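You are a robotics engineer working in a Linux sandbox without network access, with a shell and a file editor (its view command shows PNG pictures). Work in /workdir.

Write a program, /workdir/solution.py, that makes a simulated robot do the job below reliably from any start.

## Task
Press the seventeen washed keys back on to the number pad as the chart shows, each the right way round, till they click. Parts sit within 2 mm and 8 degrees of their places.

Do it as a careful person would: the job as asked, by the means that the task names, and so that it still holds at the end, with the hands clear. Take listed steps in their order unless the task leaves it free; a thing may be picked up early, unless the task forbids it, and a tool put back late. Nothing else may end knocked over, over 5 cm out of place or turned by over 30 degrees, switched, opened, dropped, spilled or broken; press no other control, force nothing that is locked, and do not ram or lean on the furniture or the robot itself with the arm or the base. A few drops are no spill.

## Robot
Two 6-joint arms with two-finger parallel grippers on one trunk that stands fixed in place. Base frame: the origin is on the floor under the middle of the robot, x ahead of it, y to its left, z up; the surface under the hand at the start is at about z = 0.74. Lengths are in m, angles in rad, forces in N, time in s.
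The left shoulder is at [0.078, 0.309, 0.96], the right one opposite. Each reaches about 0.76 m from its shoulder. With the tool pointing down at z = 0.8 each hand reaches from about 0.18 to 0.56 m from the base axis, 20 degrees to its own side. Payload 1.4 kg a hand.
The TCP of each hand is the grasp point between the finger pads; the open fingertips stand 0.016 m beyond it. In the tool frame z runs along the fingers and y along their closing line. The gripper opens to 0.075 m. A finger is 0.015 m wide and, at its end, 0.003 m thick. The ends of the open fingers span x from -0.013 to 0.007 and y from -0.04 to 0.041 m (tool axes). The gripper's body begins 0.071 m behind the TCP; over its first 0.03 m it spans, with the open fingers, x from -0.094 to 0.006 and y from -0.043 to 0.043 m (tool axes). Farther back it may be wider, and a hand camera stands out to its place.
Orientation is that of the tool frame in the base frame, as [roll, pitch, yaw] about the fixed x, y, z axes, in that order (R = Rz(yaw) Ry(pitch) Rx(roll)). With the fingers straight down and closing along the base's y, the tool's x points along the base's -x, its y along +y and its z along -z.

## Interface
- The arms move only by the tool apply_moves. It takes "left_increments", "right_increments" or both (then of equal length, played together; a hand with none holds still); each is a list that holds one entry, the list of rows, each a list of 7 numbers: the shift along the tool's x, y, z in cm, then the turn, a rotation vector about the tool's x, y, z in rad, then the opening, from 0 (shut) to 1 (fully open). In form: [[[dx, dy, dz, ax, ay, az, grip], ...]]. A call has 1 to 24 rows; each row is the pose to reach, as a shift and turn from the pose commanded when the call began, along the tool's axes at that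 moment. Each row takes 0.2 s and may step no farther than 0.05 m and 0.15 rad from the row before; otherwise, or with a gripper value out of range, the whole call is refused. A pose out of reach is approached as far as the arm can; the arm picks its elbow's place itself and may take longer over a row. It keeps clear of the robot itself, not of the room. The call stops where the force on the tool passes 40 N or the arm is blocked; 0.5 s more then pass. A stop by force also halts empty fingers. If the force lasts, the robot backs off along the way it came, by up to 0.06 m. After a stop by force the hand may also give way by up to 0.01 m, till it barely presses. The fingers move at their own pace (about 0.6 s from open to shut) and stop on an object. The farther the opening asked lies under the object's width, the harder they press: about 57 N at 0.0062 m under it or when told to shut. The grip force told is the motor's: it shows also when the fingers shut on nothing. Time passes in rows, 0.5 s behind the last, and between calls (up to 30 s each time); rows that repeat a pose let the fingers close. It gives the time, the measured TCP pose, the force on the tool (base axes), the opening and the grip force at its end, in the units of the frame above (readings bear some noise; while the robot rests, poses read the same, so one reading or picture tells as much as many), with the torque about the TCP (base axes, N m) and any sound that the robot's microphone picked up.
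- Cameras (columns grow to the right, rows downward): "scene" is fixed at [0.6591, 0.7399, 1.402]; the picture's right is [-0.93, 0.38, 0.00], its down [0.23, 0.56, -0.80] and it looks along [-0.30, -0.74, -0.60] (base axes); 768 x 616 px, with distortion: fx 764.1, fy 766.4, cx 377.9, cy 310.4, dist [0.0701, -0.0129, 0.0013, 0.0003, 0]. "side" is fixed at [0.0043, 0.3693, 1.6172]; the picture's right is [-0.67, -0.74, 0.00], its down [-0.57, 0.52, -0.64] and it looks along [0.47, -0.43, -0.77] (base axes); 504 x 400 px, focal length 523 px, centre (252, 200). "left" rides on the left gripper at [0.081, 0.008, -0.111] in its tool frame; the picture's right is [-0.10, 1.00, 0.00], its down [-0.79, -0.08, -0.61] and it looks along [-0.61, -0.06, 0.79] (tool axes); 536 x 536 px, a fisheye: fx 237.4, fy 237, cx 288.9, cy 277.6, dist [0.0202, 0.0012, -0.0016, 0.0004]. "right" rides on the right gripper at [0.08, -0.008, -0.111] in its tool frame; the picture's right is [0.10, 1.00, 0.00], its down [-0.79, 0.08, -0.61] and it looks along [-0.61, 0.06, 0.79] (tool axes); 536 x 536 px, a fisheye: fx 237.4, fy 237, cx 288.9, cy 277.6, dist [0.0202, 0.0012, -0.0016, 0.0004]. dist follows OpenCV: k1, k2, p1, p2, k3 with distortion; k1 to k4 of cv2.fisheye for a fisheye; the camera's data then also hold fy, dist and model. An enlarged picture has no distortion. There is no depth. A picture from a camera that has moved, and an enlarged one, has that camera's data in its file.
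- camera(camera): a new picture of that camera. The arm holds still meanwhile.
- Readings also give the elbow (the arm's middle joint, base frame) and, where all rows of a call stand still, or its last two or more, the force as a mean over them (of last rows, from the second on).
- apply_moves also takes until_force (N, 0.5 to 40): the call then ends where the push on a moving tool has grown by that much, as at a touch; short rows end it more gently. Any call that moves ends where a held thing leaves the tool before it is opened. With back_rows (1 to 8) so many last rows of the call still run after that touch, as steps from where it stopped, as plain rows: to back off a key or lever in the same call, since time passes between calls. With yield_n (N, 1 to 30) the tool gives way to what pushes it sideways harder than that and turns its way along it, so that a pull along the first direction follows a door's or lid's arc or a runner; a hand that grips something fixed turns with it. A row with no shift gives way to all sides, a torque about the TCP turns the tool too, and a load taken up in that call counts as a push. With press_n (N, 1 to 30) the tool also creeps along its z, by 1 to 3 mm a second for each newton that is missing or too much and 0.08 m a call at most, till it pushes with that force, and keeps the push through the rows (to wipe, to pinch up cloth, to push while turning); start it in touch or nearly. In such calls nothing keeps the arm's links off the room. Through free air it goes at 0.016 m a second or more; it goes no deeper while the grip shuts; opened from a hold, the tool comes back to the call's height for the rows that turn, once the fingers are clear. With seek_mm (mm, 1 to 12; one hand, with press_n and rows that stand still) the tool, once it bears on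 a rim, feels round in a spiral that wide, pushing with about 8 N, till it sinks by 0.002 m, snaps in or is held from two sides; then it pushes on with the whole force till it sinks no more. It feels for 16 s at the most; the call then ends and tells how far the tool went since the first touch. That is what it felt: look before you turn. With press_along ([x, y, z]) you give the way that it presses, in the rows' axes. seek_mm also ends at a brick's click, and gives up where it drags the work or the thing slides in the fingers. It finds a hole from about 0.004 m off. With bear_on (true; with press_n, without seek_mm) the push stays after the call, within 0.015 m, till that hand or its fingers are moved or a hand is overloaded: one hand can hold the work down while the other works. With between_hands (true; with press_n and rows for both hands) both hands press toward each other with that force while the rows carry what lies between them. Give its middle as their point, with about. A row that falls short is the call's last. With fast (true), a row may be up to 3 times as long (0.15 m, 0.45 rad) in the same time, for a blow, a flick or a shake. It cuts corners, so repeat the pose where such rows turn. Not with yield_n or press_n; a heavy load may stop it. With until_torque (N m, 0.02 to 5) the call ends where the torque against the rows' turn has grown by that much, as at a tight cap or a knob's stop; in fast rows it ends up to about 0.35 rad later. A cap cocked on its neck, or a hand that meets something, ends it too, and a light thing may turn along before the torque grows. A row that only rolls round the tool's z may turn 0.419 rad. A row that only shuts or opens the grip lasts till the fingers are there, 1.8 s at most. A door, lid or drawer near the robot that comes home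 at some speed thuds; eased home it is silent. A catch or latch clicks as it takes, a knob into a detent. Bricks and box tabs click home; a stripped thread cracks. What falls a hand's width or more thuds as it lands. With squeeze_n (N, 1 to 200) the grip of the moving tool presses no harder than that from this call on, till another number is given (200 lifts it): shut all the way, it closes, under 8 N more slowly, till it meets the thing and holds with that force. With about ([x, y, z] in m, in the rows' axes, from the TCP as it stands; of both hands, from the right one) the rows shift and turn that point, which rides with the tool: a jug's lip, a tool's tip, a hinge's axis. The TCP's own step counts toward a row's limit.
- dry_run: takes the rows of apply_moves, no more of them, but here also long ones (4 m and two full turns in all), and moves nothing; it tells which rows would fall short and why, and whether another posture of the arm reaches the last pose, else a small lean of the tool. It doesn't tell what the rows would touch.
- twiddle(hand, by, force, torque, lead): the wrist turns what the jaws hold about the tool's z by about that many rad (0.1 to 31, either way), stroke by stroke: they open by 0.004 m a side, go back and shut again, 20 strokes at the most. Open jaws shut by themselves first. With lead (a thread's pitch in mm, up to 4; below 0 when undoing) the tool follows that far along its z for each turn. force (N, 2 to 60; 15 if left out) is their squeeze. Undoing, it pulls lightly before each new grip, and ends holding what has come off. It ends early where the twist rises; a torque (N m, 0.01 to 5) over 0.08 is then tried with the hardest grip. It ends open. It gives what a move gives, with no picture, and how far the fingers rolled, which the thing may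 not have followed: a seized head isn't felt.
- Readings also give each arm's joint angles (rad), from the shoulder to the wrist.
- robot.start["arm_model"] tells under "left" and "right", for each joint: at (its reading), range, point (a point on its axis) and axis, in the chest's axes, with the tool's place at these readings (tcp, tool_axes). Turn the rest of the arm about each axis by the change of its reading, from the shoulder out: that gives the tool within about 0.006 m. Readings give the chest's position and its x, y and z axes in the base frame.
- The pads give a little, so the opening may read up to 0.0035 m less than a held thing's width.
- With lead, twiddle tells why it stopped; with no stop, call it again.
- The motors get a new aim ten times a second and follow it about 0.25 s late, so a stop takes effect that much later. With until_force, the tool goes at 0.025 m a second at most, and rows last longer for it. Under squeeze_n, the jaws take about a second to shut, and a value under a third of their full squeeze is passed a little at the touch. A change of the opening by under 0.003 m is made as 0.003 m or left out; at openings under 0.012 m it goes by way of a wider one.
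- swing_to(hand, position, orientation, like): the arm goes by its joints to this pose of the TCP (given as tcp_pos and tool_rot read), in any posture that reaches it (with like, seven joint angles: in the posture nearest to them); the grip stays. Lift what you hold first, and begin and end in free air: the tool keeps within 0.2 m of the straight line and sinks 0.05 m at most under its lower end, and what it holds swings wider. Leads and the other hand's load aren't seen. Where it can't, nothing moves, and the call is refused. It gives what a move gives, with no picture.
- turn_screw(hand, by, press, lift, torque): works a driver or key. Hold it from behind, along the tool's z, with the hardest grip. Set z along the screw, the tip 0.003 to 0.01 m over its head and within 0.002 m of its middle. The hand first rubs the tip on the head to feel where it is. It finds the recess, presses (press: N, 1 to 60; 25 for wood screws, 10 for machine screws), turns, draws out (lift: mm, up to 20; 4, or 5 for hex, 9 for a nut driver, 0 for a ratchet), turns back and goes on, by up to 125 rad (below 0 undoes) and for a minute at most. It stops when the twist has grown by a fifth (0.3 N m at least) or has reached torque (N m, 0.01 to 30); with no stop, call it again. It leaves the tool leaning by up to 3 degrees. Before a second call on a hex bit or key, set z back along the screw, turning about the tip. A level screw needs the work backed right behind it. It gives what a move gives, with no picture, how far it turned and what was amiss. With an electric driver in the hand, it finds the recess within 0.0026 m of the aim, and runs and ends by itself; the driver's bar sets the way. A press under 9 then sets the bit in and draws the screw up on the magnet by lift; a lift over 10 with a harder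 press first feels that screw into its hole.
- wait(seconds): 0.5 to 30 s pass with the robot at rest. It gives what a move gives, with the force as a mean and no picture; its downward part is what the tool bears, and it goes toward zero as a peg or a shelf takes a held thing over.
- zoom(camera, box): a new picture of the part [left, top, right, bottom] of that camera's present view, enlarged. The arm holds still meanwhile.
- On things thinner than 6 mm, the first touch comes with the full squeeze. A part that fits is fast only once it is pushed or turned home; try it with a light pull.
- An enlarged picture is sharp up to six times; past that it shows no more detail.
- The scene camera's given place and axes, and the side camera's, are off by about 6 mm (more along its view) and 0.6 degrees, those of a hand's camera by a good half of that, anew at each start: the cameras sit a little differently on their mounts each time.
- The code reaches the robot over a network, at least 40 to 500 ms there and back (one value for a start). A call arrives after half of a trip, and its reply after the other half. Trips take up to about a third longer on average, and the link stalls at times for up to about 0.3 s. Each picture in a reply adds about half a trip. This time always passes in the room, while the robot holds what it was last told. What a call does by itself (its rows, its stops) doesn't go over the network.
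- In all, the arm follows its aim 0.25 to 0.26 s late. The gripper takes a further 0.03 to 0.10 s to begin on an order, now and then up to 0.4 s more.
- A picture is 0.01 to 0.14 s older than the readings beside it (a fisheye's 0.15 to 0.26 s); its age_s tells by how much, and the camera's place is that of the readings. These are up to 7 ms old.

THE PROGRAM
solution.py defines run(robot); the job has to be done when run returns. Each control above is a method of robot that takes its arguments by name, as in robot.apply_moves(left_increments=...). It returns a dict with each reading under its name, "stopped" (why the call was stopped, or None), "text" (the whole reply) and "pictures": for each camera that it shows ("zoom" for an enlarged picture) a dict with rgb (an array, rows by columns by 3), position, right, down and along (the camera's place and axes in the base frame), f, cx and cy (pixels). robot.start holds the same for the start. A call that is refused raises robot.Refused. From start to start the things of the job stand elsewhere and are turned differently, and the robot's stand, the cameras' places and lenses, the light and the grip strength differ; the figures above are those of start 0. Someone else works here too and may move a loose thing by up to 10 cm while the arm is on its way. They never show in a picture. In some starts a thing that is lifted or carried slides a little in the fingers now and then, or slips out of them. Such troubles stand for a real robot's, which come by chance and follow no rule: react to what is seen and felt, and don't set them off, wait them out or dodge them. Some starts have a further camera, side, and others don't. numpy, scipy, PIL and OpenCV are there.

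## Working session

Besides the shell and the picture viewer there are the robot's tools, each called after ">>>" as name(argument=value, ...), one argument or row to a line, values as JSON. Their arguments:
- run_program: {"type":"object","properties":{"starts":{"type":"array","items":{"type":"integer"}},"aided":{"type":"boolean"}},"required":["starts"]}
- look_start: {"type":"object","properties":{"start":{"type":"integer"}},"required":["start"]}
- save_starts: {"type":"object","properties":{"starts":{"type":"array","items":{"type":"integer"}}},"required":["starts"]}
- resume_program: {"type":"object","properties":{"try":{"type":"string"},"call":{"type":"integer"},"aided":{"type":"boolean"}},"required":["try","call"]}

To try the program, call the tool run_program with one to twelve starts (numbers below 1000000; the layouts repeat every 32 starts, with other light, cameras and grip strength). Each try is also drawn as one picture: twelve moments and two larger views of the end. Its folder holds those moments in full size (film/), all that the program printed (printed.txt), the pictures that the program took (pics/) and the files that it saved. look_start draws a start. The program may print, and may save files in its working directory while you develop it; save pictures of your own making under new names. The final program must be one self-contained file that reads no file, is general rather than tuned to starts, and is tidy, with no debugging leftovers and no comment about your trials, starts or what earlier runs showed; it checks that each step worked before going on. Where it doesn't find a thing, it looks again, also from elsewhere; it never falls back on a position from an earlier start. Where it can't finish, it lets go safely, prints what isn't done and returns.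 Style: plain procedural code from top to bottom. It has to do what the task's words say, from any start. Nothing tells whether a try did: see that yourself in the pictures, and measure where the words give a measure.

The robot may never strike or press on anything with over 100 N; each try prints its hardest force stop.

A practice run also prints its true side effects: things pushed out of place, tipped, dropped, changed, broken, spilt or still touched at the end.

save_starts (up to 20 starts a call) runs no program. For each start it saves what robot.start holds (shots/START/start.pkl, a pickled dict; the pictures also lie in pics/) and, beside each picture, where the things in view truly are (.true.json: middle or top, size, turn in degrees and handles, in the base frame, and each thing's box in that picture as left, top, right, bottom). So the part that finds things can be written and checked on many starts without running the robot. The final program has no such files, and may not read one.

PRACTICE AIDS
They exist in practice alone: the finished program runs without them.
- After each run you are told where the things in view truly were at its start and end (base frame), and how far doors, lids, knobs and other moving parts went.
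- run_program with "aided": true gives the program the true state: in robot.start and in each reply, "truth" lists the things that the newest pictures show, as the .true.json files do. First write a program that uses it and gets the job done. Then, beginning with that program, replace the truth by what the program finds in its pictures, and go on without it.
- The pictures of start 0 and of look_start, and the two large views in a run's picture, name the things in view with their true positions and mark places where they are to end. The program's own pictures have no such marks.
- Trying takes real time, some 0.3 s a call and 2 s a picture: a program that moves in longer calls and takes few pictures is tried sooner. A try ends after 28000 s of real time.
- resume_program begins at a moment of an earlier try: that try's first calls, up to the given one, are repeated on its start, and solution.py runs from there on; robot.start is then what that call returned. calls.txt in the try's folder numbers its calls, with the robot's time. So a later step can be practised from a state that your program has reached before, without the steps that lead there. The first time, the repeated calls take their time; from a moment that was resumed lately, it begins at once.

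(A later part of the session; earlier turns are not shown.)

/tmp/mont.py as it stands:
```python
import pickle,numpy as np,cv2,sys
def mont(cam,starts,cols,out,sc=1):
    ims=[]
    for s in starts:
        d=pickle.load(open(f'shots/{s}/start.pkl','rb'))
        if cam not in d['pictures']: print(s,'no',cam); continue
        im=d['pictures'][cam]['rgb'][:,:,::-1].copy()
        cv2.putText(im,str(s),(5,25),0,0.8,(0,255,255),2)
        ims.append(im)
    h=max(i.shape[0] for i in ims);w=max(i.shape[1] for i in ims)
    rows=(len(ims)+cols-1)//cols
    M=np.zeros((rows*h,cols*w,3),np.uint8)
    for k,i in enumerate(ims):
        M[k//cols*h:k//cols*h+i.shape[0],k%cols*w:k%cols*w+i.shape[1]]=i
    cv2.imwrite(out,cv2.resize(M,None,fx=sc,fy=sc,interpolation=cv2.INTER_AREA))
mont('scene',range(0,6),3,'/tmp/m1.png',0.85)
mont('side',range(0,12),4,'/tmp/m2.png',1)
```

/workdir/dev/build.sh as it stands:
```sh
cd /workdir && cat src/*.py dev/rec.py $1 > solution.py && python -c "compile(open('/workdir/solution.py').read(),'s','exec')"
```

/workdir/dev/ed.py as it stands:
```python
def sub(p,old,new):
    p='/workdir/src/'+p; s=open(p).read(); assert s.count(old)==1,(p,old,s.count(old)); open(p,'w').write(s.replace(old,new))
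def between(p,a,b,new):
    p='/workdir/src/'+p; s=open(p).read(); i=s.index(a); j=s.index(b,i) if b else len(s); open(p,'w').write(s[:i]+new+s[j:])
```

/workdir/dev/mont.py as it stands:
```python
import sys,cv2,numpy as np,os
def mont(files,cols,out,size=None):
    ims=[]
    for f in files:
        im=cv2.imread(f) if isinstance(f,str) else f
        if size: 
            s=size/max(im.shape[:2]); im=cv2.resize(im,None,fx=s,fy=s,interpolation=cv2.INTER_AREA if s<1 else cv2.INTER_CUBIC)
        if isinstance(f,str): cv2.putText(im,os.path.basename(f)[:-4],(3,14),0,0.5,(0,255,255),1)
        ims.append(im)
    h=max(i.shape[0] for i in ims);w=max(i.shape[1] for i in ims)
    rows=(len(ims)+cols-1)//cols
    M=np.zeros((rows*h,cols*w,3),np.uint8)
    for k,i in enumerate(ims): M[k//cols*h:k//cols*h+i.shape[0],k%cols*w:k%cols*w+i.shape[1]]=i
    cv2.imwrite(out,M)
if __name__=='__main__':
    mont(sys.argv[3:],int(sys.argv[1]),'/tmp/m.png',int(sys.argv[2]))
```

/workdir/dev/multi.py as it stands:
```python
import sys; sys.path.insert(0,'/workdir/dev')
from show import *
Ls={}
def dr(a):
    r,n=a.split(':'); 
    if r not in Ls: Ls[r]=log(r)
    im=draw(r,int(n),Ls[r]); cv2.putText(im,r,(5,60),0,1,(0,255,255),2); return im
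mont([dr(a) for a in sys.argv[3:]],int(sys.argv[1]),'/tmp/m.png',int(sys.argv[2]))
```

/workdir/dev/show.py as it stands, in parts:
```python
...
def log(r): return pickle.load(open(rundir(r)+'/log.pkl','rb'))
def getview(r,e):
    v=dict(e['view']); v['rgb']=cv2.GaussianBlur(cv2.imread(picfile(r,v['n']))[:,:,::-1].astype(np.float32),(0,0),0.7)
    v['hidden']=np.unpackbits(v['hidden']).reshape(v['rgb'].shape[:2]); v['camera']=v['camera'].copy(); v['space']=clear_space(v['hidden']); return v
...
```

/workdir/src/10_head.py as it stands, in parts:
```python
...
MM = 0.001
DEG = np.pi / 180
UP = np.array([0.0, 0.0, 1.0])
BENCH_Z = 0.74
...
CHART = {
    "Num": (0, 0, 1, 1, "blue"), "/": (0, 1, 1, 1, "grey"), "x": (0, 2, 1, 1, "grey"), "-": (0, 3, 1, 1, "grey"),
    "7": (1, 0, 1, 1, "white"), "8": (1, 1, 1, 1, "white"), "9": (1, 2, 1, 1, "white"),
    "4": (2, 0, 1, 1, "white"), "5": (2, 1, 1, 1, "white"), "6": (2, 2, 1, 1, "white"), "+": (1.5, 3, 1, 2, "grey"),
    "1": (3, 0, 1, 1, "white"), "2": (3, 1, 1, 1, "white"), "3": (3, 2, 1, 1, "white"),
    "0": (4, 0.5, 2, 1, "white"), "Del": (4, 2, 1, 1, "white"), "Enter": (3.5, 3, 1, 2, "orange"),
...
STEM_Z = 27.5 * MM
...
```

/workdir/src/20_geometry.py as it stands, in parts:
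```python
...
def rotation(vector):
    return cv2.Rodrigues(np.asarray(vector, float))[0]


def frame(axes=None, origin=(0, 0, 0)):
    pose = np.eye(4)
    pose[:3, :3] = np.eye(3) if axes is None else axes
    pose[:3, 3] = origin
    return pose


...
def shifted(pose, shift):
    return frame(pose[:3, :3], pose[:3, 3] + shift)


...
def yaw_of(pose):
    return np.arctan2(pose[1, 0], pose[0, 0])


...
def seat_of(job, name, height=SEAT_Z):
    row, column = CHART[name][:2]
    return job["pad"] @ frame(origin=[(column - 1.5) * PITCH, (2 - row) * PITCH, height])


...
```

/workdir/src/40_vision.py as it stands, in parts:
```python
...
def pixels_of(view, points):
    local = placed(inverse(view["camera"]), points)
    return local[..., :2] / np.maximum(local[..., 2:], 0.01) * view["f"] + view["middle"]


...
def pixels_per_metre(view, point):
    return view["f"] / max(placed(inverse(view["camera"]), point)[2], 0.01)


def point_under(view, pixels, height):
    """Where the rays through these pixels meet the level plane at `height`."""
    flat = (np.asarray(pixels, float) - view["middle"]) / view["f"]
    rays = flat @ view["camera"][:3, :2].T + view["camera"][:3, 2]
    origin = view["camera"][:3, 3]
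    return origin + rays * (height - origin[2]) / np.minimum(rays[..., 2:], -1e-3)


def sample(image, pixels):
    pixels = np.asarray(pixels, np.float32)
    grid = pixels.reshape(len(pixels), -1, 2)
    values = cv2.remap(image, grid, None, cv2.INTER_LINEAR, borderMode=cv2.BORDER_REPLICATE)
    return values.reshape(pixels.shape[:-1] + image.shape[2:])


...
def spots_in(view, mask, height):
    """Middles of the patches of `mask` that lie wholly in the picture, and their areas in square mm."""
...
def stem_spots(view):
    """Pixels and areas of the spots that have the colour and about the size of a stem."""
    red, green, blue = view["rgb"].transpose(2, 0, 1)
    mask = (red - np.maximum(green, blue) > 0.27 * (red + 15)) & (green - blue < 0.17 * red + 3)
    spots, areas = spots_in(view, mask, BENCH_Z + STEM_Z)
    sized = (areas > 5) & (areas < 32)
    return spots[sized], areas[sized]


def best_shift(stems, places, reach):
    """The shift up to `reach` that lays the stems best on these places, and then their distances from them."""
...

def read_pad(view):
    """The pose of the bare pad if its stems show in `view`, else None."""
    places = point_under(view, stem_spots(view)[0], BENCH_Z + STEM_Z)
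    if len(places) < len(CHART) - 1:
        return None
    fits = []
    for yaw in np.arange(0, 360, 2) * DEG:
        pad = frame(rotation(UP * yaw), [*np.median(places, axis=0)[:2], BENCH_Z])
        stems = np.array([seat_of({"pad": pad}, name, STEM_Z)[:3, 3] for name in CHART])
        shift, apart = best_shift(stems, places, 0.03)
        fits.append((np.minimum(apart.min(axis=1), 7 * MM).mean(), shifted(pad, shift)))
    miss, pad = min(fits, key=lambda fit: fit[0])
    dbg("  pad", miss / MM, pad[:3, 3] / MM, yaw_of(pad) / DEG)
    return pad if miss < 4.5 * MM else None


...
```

View /tmp/m.png

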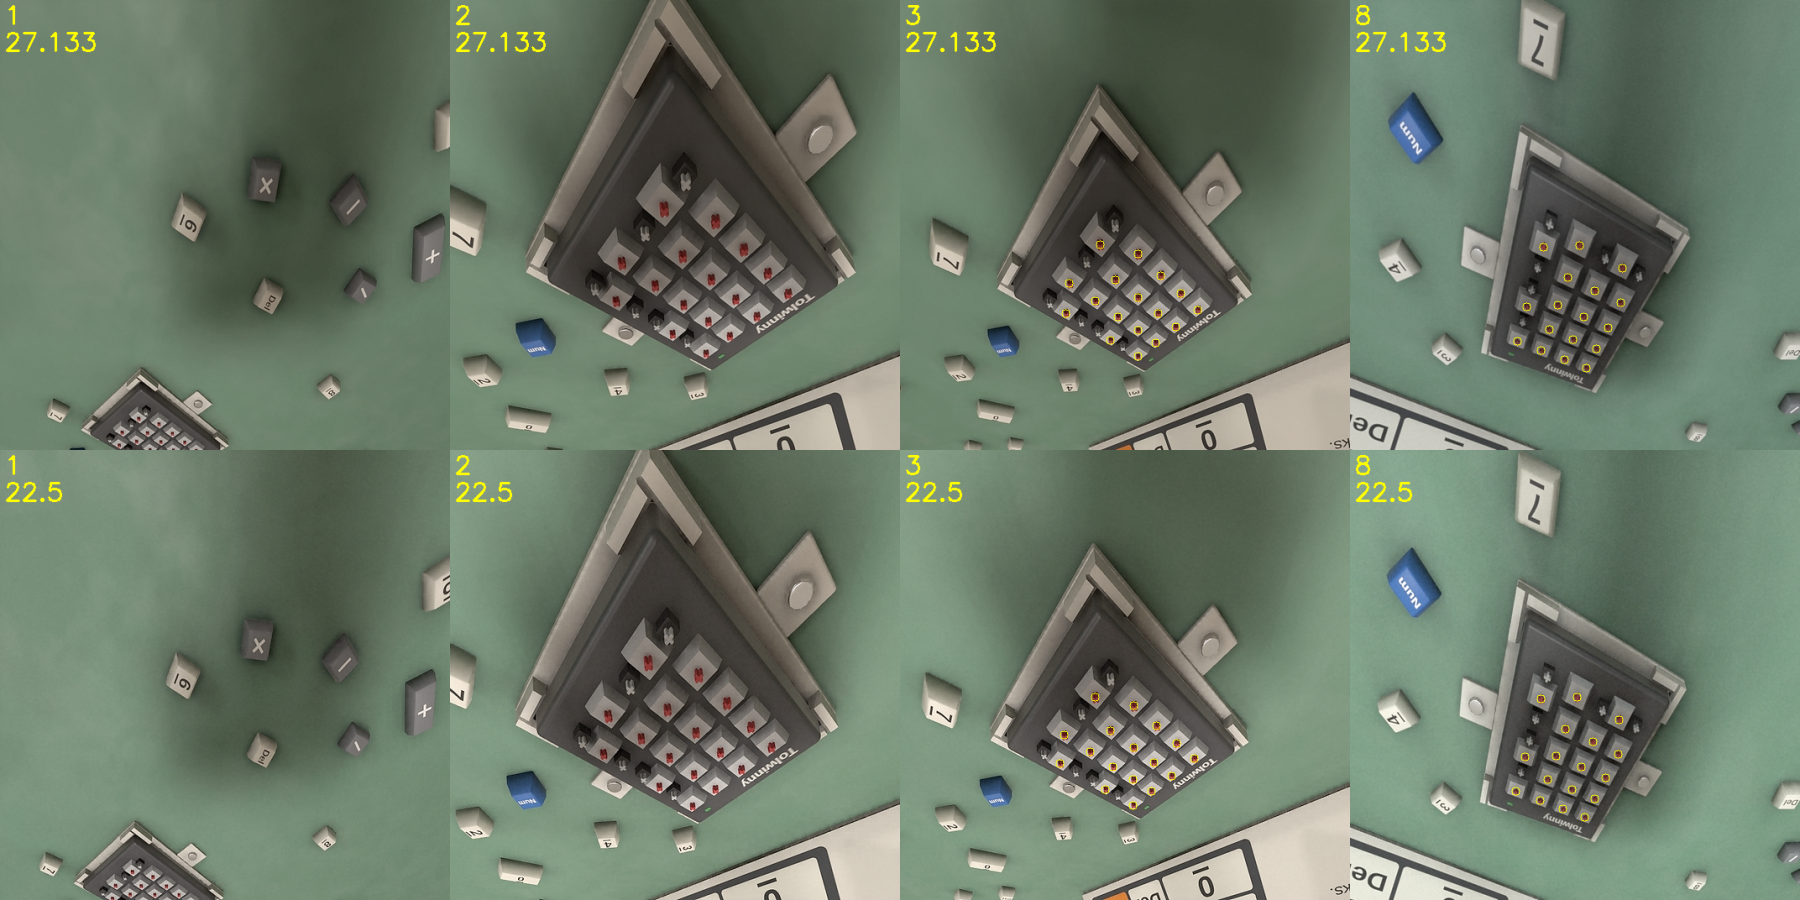

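```bash
cd /workdir && cat > dev/padfit.py <<'E'
import sys,re; sys.path.insert(0,'/workdir/dev')
from show import *
def fits_of(view):
    places = point_under(view, stem_spots(view)[0], BENCH_Z + STEM_Z)
    if len(places)<16: return None
    fits = []
    for yaw in np.arange(0, 360, 2) * DEG:
        pad = frame(rotation(UP * yaw), [*np.median(places, axis=0)[:2], BENCH_Z])
        stems = np.array([seat_of({"pad": pad}, name, STEM_Z)[:3, 3] for name in CHART])
        shift, apart = best_shift(stems, places, 0.03)
        m0=np.minimum(apart.min(axis=1), 7 * MM).mean()
        for _ in range(3):
            skewed = stems @ np.linalg.lstsq(stems, places[apart.argmin(axis=1)], rcond=None)[0]
            apart = np.linalg.norm(places - skewed[:, None], axis=2)
        fits.append((m0/MM,apart.min(axis=1).mean()/MM,yaw/DEG))
    return np.array(fits)
out=[]
for d in sorted(glob.glob('/workdir/runs/02[2-7]_*')):
    r='%d.%s'%(int(d.split('/')[-1][:3]),d.split('start')[1])
    try: L=log(r)
    except Exception: continue
    for h in('left','right'):
        e=next(e for e in L if e['tag']=='pad' and e['hand']==h); v=getview(r,e); v['camera']=e['before']
        F=fits_of(v)
        if F is None: continue
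        right=np.abs((F[:,2]-yaw_of(e['pad'])/DEG+180)%360-180)<25
        S=F[:,0]*.25+F[:,1]
        out.append((F[right,0].min(),F[~right,0].min(),F[right,1].min(),F[~right,1].min(),S[right].min(),S[~right].min(),(F[S.argmin(),2]-F[F[:,0].argmin(),2]),r,h))
for o in sorted(out)[-10:]: print(np.array(o[:7]),o[7:])
A=np.array([o[:7] for o in out]); print(len(A),A.min(0),A.max(0))
E
timeout 550 python dev/padfit.py
```

```text
Traceback (most recent call last):
  File "/workdir/dev/padfit.py", line 23, in <module>
    e=next(e for e in L if e['tag']=='pad' and e['hand']==h); v=getview(r,e); v['camera']=e['before']
StopIteration
```

```bash
cd /workdir && sed -i "s/        e=next(e for e in L if e\['tag'\]=='pad' and e\['hand'\]==h); v=/        e=next((e for e in L if e['tag']=='pad' and e['hand']==h),None)\n        if e is None: continue\n        v=/" dev/padfit.py && timeout 550 python dev/padfit.py
```

```text
[2.5 3.6 0.3 5.8 0.9 6.7 0. ] ('26.45', 'left')
[2.8 3.6 0.3 5.8 1.  6.9 0. ] ('22.8', 'left')
[2.9 3.8 0.2 4.1 1.  5.4 0. ] ('27.137', 'left')
[3.  3.7 0.2 4.8 1.  6.  0. ] ('22.10', 'left')
[3.  3.7 0.3 5.3 1.1 6.5 0. ] ('26.40', 'left')
[3.6 4.1 0.3 5.9 1.2 7.2 0. ] ('27.136', 'left')
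[3.7 4.2 0.3 5.4 1.2 6.6 0. ] ('26.69', 'left')
[4.  4.3 0.3 5.  1.3 6.2 0. ] ('27.133', 'left')
[4.1 4.4 0.4 5.5 1.4 6.8 0. ] ('22.5', 'left')
[  5.2   5.1   0.5   5.6   1.8   7.  -88. ] ('25.37', 'left')
118 [  0.2   2.2   0.1   4.1   0.1   5.1 -88. ] [5.2 5.1 0.5 5.9 1.8 7.2 0. ]
```

```bash
cd /workdir && grep -h "^  cal" runs/02[2-7]_*/dbg.txt | awk '{print $4}' | sort -n | uniq -c; grep "^  cal [a-z]* [0-9]* 1[45] " runs/02[2-7]_*/dbg.txt | cut -c1-60; python dev/multi.py 4 450 27.132:9 27.132:10 27.136:3 27.136:5
```

```text
      7 0
      1 9
      3 14
      3 15
     23 16
    331 17
runs/022_start10/dbg.txt:  cal right 8 15 [ 0.  -0.9  1.8 31
runs/022_start16/dbg.txt:  cal right 8 14 [  0.    1.3   3. 
runs/024_start76/dbg.txt:  cal right 8 14 [  0.   -0.1  -2. 
runs/025_start108/dbg.txt:  cal right 8 15 [  0.   -1.7  -2.
runs/026_start48/dbg.txt:  cal right 8 14 [  0.    0.    2.6
runs/027_start129/dbg.txt:  cal left 3 15 [  0.   -0.4  -1. 
```

View /tmp/m.png

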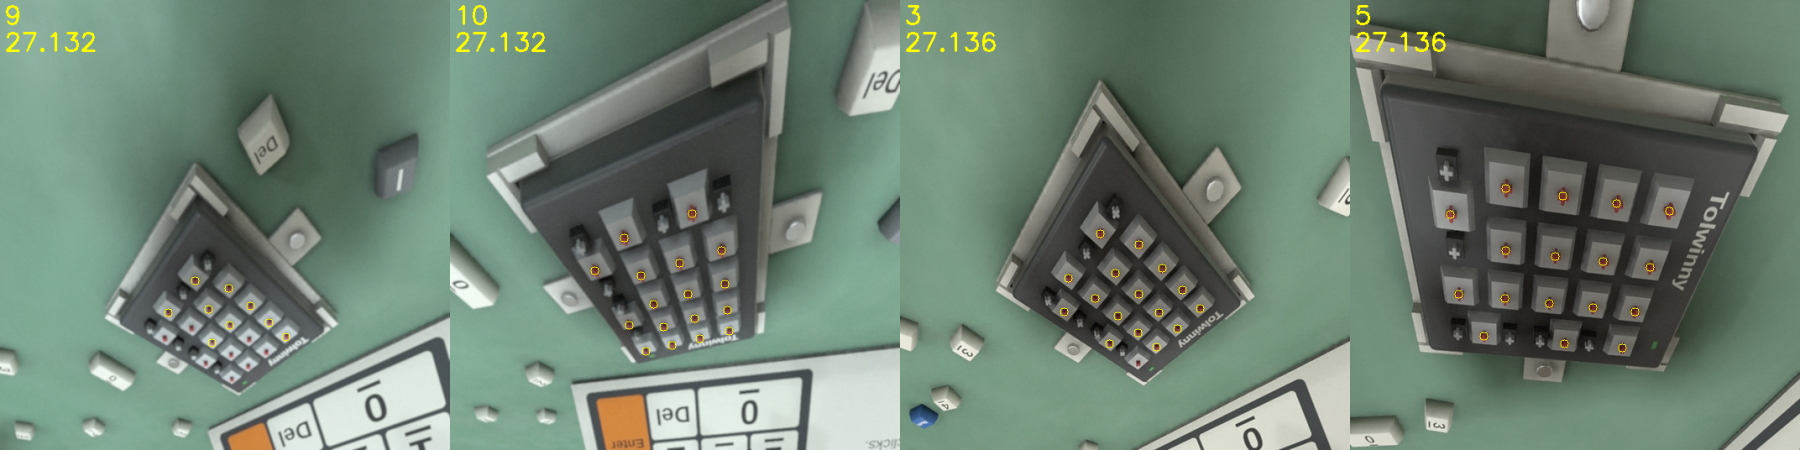

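```bash
cd /workdir && python - <<'E'
import sys; sys.path.insert(0,'/workdir/dev')
from ed import sub, between
sub('40_vision.py','''def read_pad(view):
    """The pose of the bare pad if its stems show in `view`, else None."""
''','''def skewed_miss(stems, places, apart):
    """How far most stems are from these places once their pattern is skewed to fit, as a slanting view may need."""
    for _ in range(3):
        near = apart.min(axis=1).argsort()[:-1]
        skew = np.linalg.lstsq(stems[near], places[apart[near].argmin(axis=1)], rcond=None)[0]
        apart = np.linalg.norm(places - (stems @ skew)[:, None], axis=2)
    return apart[near].min(axis=1).mean()


def read_pad(view):
    """The pose of the bare pad if its stems show in `view`, else None."""
''')
sub('40_vision.py','''        fits.append((np.minimum(apart.min(axis=1), 7 * MM).mean(), shifted(pad, shift)))
''','''        miss = skewed_miss(stems, places, apart) + np.minimum(apart.min(axis=1), 7 * MM).mean() / 4
        fits.append((miss, shifted(pad, shift)))
''')
sub('40_vision.py','''return pad if miss < 4.5 * MM else None''','''return pad if miss < 2.5 * MM else None''')
E
cat > dev/padfit.py <<'E'
import sys,re; sys.path.insert(0,'/workdir/dev')
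from show import *
import show
M=[]; show.dbg=lambda *a: M.append(a[1])
out=[]
for d in sorted(glob.glob('/workdir/runs/02[2-7]_*')):
    r='%d.%s'%(int(d.split('/')[-1][:3]),d.split('start')[1])
    try: L=log(r)
    except Exception: continue
    for h in('left','right'):
        e=next((e for e in L if e['tag']=='pad' and e['hand']==h),None)
        if e is None: continue
        v=getview(r,e); v['camera']=e['before']; p=show.read_pad(v)
        if p is None: print(r,h,'none',M[-1]); continue
        out.append((M[-1],(yaw_of(p)-yaw_of(e['pad']))/DEG))
A=np.array(out); print(len(A),A.min(0),A.max(0))
E
timeout 550 python dev/padfit.py; sh dev/build.sh; mkdir -p old/v6; cp src/* old/v6/
```

```text
22.10 right none 0.9491332243227334
27.132 left none 0.7518146201268127
118 [ 0.1 -5.4] [1.6 6.2]
```

```bash
cd /workdir && cat > /tmp/t.py <<'E'
import sys,re; sys.path.insert(0,'/workdir/dev')
from show import *
for r,h in (('22.10','right'),('27.132','left'),('22.16','right'),('27.133','left'),('27.129','left')):
    L=log(r); e=next(e for e in L if e['tag']=='pad' and e['hand']==h)
    for cam in (e['before'],e['view']['camera']):
        view=getview(r,e); view['camera']=cam
        red, green, blue = view["rgb"].transpose(2, 0, 1)
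        q=(red - np.maximum(green, blue))/(red+15)
        mask = (q > 0.27) & (green - blue < 0.17 * red + 3)
        spots, areas = spots_in(view, mask, BENCH_Z + STEM_Z)
        print(r,areas)
    print('   q',np.round(sample(cv2.dilate(q,np.ones((5,5))),spots)*100))
E
python /tmp/t.py
```

```text
22.10 [4.5 5.5 7.  5.1 5.5 5.  5.  5.6 6.4 5.1 6.2 5.5 4.8 6.3 7.1 6.7 6.3]
22.10 [4.6 5.7 7.2 5.2 5.6 5.1 5.1 5.7 6.5 5.2 6.3 5.5 4.8 6.3 7.2 6.8 6.3]
   q [43. 46. 50. 46. 48. 42. 47. 47. 49. 45. 46. 45. 42. 44. 48. 46. 45.]
27.132 [10.1  9.8  7.9  7.2  6.6  6.5  7.2  5.3  6.2  4.6  4.8  6.   4.6  4.2  3.6  4.7  2.6  0.8  0.9  0.9  0.9  0.9  0.9  0.9  1.   2.   1.1  1.1  1.1]
27.132 [9.2 8.9 7.1 6.5 6.  5.8 6.5 4.8 5.5 4.2 4.3 5.4 4.1 3.8 3.2 4.2 2.3 0.7 0.8 0.8 0.8 0.8 0.8 0.8 0.8 1.7 0.9 0.9 1. ]
   q [57. 54. 53. 50. 52. 49. 50. 48. 49. 48. 44. 44. 44. 42. 39. 40. 34. 38. 39. 38. 39. 39. 38. 39. 39. 37. 38. 39. 39.]
22.16 [12.9 12.6 12.6 12.1 12.7 12.9 13.1 10.6 12.1 12.5 11.3 10.1 10.4 10.3  8.9  9.2  8.2]
22.16 [12.1 11.9 11.8 11.5 11.6 12.1 12.1 10.  11.2 11.3 10.1  9.3  9.5  9.2  8.2  8.3  7.4]
   q [62. 62. 61. 60. 63. 62. 62. 61. 59. 60. 58. 59. 59. 58. 51. 57. 54.]
27.133 [17.  15.8 16.  14.9 15.6 15.2 14.8 15.7 16.6 15.7 15.5 14.1 16.1 15.6 13.4 15.4 14.3  5.3  1.8  1.8]
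27.133 [14.8 13.7 13.8 12.8 13.3 13.  12.5 13.3 14.1 13.1 13.  11.8 13.4 12.9 10.9 12.6 11.6  3.6  1.2  1.2]
   q [69. 69. 69. 66. 70. 68. 68. 67. 68. 68. 65. 70. 69. 67. 65. 67. 70. 41. 44. 43.]
27.129 [11.9 11.5 11.1 11.7 11.4 10.5 11.3 10.2 10.7 10.8 10.4 10.6  9.5  9.3  8.8  7.8  7.8]
27.129 [12.1 11.8 11.2 12.  11.8 10.6 11.6 10.7 10.7 11.1 10.9 11.2  9.8  9.7  9.1  8.1  8.1]
   q [59. 61. 59. 59. 58. 57. 59. 55. 57. 56. 57. 54. 55. 55. 50. 52. 52.]
```

```bash
cd /workdir && cat > /tmp/t.py <<'E'
import sys,re; sys.path.insert(0,'/workdir/dev')
from show import *
out=[]
for d in sorted(glob.glob('/workdir/runs/02[2-7]_*')):
    r='%d.%s'%(int(d.split('/')[-1][:3]),d.split('start')[1])
    try: L=log(r)
    except Exception: continue
    for h in('left','right'):
        E=[e for e in L if e['tag']=='pad' and e['hand']==h][:7]
        row=[];spur=0;qs=[]
        for e in E:
            view=getview(r,e)
            red, green, blue = view["rgb"].transpose(2, 0, 1)
            q=(red - np.maximum(green, blue))/(red+15)
            mask = (q > 0.27) & (green - blue < 0.17 * red + 3)
            spots, areas = spots_in(view, mask, BENCH_Z + STEM_Z)
            st=pixels_of(view,np.array([seat_of(e,n,STEM_Z)[:3,3] for n in CHART]))
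            on=np.linalg.norm(spots[:,None]-st,axis=2).min(1)<2.5*MM*pixels_per_metre(view,e['pad'][:3,3])
            row.append(np.median(areas[on])); spur=max(spur,np.sum((areas[~on]>3)&(areas[~on]<32))); qs.append(np.median(sample(cv2.dilate(q,np.ones((5,5))),spots[on])))
        if row: out.append((min(row),r,h,np.array(row),spur,round(float(np.median(qs)),2)))
for o in sorted(out,key=lambda o:o[0])[:10]: print(*o[1:])
for o in sorted(out,key=lambda o:o[3].max())[-4:]: print(*o[1:])
print(sorted(o[4] for o in out)[-20:])
E
timeout 500 python /tmp/t.py
```

```text
numpy/_core/fromnumeric.py:3860: RuntimeWarning: Mean of empty slice.
  return _methods._mean(a, axis=axis, dtype=dtype,
numpy/_core/_methods.py:144: RuntimeWarning: invalid value encountered in scalar divide
  ret = ret.dtype.type(ret / rcount)
Traceback (most recent call last):
  File "/tmp/t.py", line 19, in <module>
    row.append(np.median(areas[on])); spur=max(spur,np.sum((areas[~on]>3)&(areas[~on]<32))); qs.append(np.median(sample(cv2.dilate(q,np.ones((5,5))),spots[on])))
                                                                                                                 ~~~~~~^^^^^^^^^^^^^^^^^^^^^^^^^^^^^^^^^^^^^^^^
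  File "<string>", line 595, in sample
ValueError: cannot reshape array of size 0 into shape (0,newaxis,2)
```

```bash
cd /workdir && sed -i 's/^            row.append(np.median/            if on.sum()<3: continue\n            row.append(np.median/' /tmp/t.py && timeout 500 python /tmp/t.py
```

```text
24.22 right [11.9 13.8 13.8  0.   0.1] 2 0.62
26.48 right [10.4 13.1 13.3 14.6  2.2  0.2  0.5] 3 0.57
27.132 left [ 5.4 10.9 10.4 10.9] 1 0.57
22.10 right [ 5.7  7.8  8.4 12.6 12.9 13.  12.7] 0 0.57
26.42 right [ 7.   8.6  8.7 12.1 12.5 12.8 13.2] 0 0.58
24.29 left [ 7.5 11.9 11.8 14.6 14.7 14.6 14.8] 1 0.59
24.20 right [ 7.6  9.6  9.8 13.9 13.8 13.8 14.2] 0 0.59
25.37 left [ 7.9 11.7 12.1] 0 0.61
22.11 right [ 7.9  9.6 10.1 14.1 13.7 14.  14.1] 0 0.56
25.25 left [ 8.2 11.7 12.3] 0 0.56
27.130 left [12.  14.8 14.3 16.3 15.6 15.7 15.8] 0 0.63
22.13 right [13.4 13.3 14.5 16.3 16.3 16.4 16.5] 0 0.64
24.76 left [14.6 15.9 15.7 16.6 16.5 16.6 16.1] 0 0.65
25.28 right [12.1 13.8 13.7 15.6 17.2 16.1 16.3] 4 0.61
[0, 0, 0, np.int64(1), np.int64(1), np.int64(1), np.int64(1), np.int64(1), np.int64(1), np.int64(1), np.int64(1), np.int64(1), np.int64(2), np.int64(2), np.int64(2), np.int64(2), np.int64(3), np.int64(3), np.int64(4), np.int64(5)]
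```

```bash
cd /workdir && sed -i 's/sized = (areas > 5) & (areas < 32)/sized = (areas > 3.5) \& (areas < 32)/' src/40_vision.py && grep -n "sized =" src/40_vision.py && sh dev/build.sh && cp src/* old/v6/
```

```text
295:    sized = (areas > 3.5) & (areas < 32)
```

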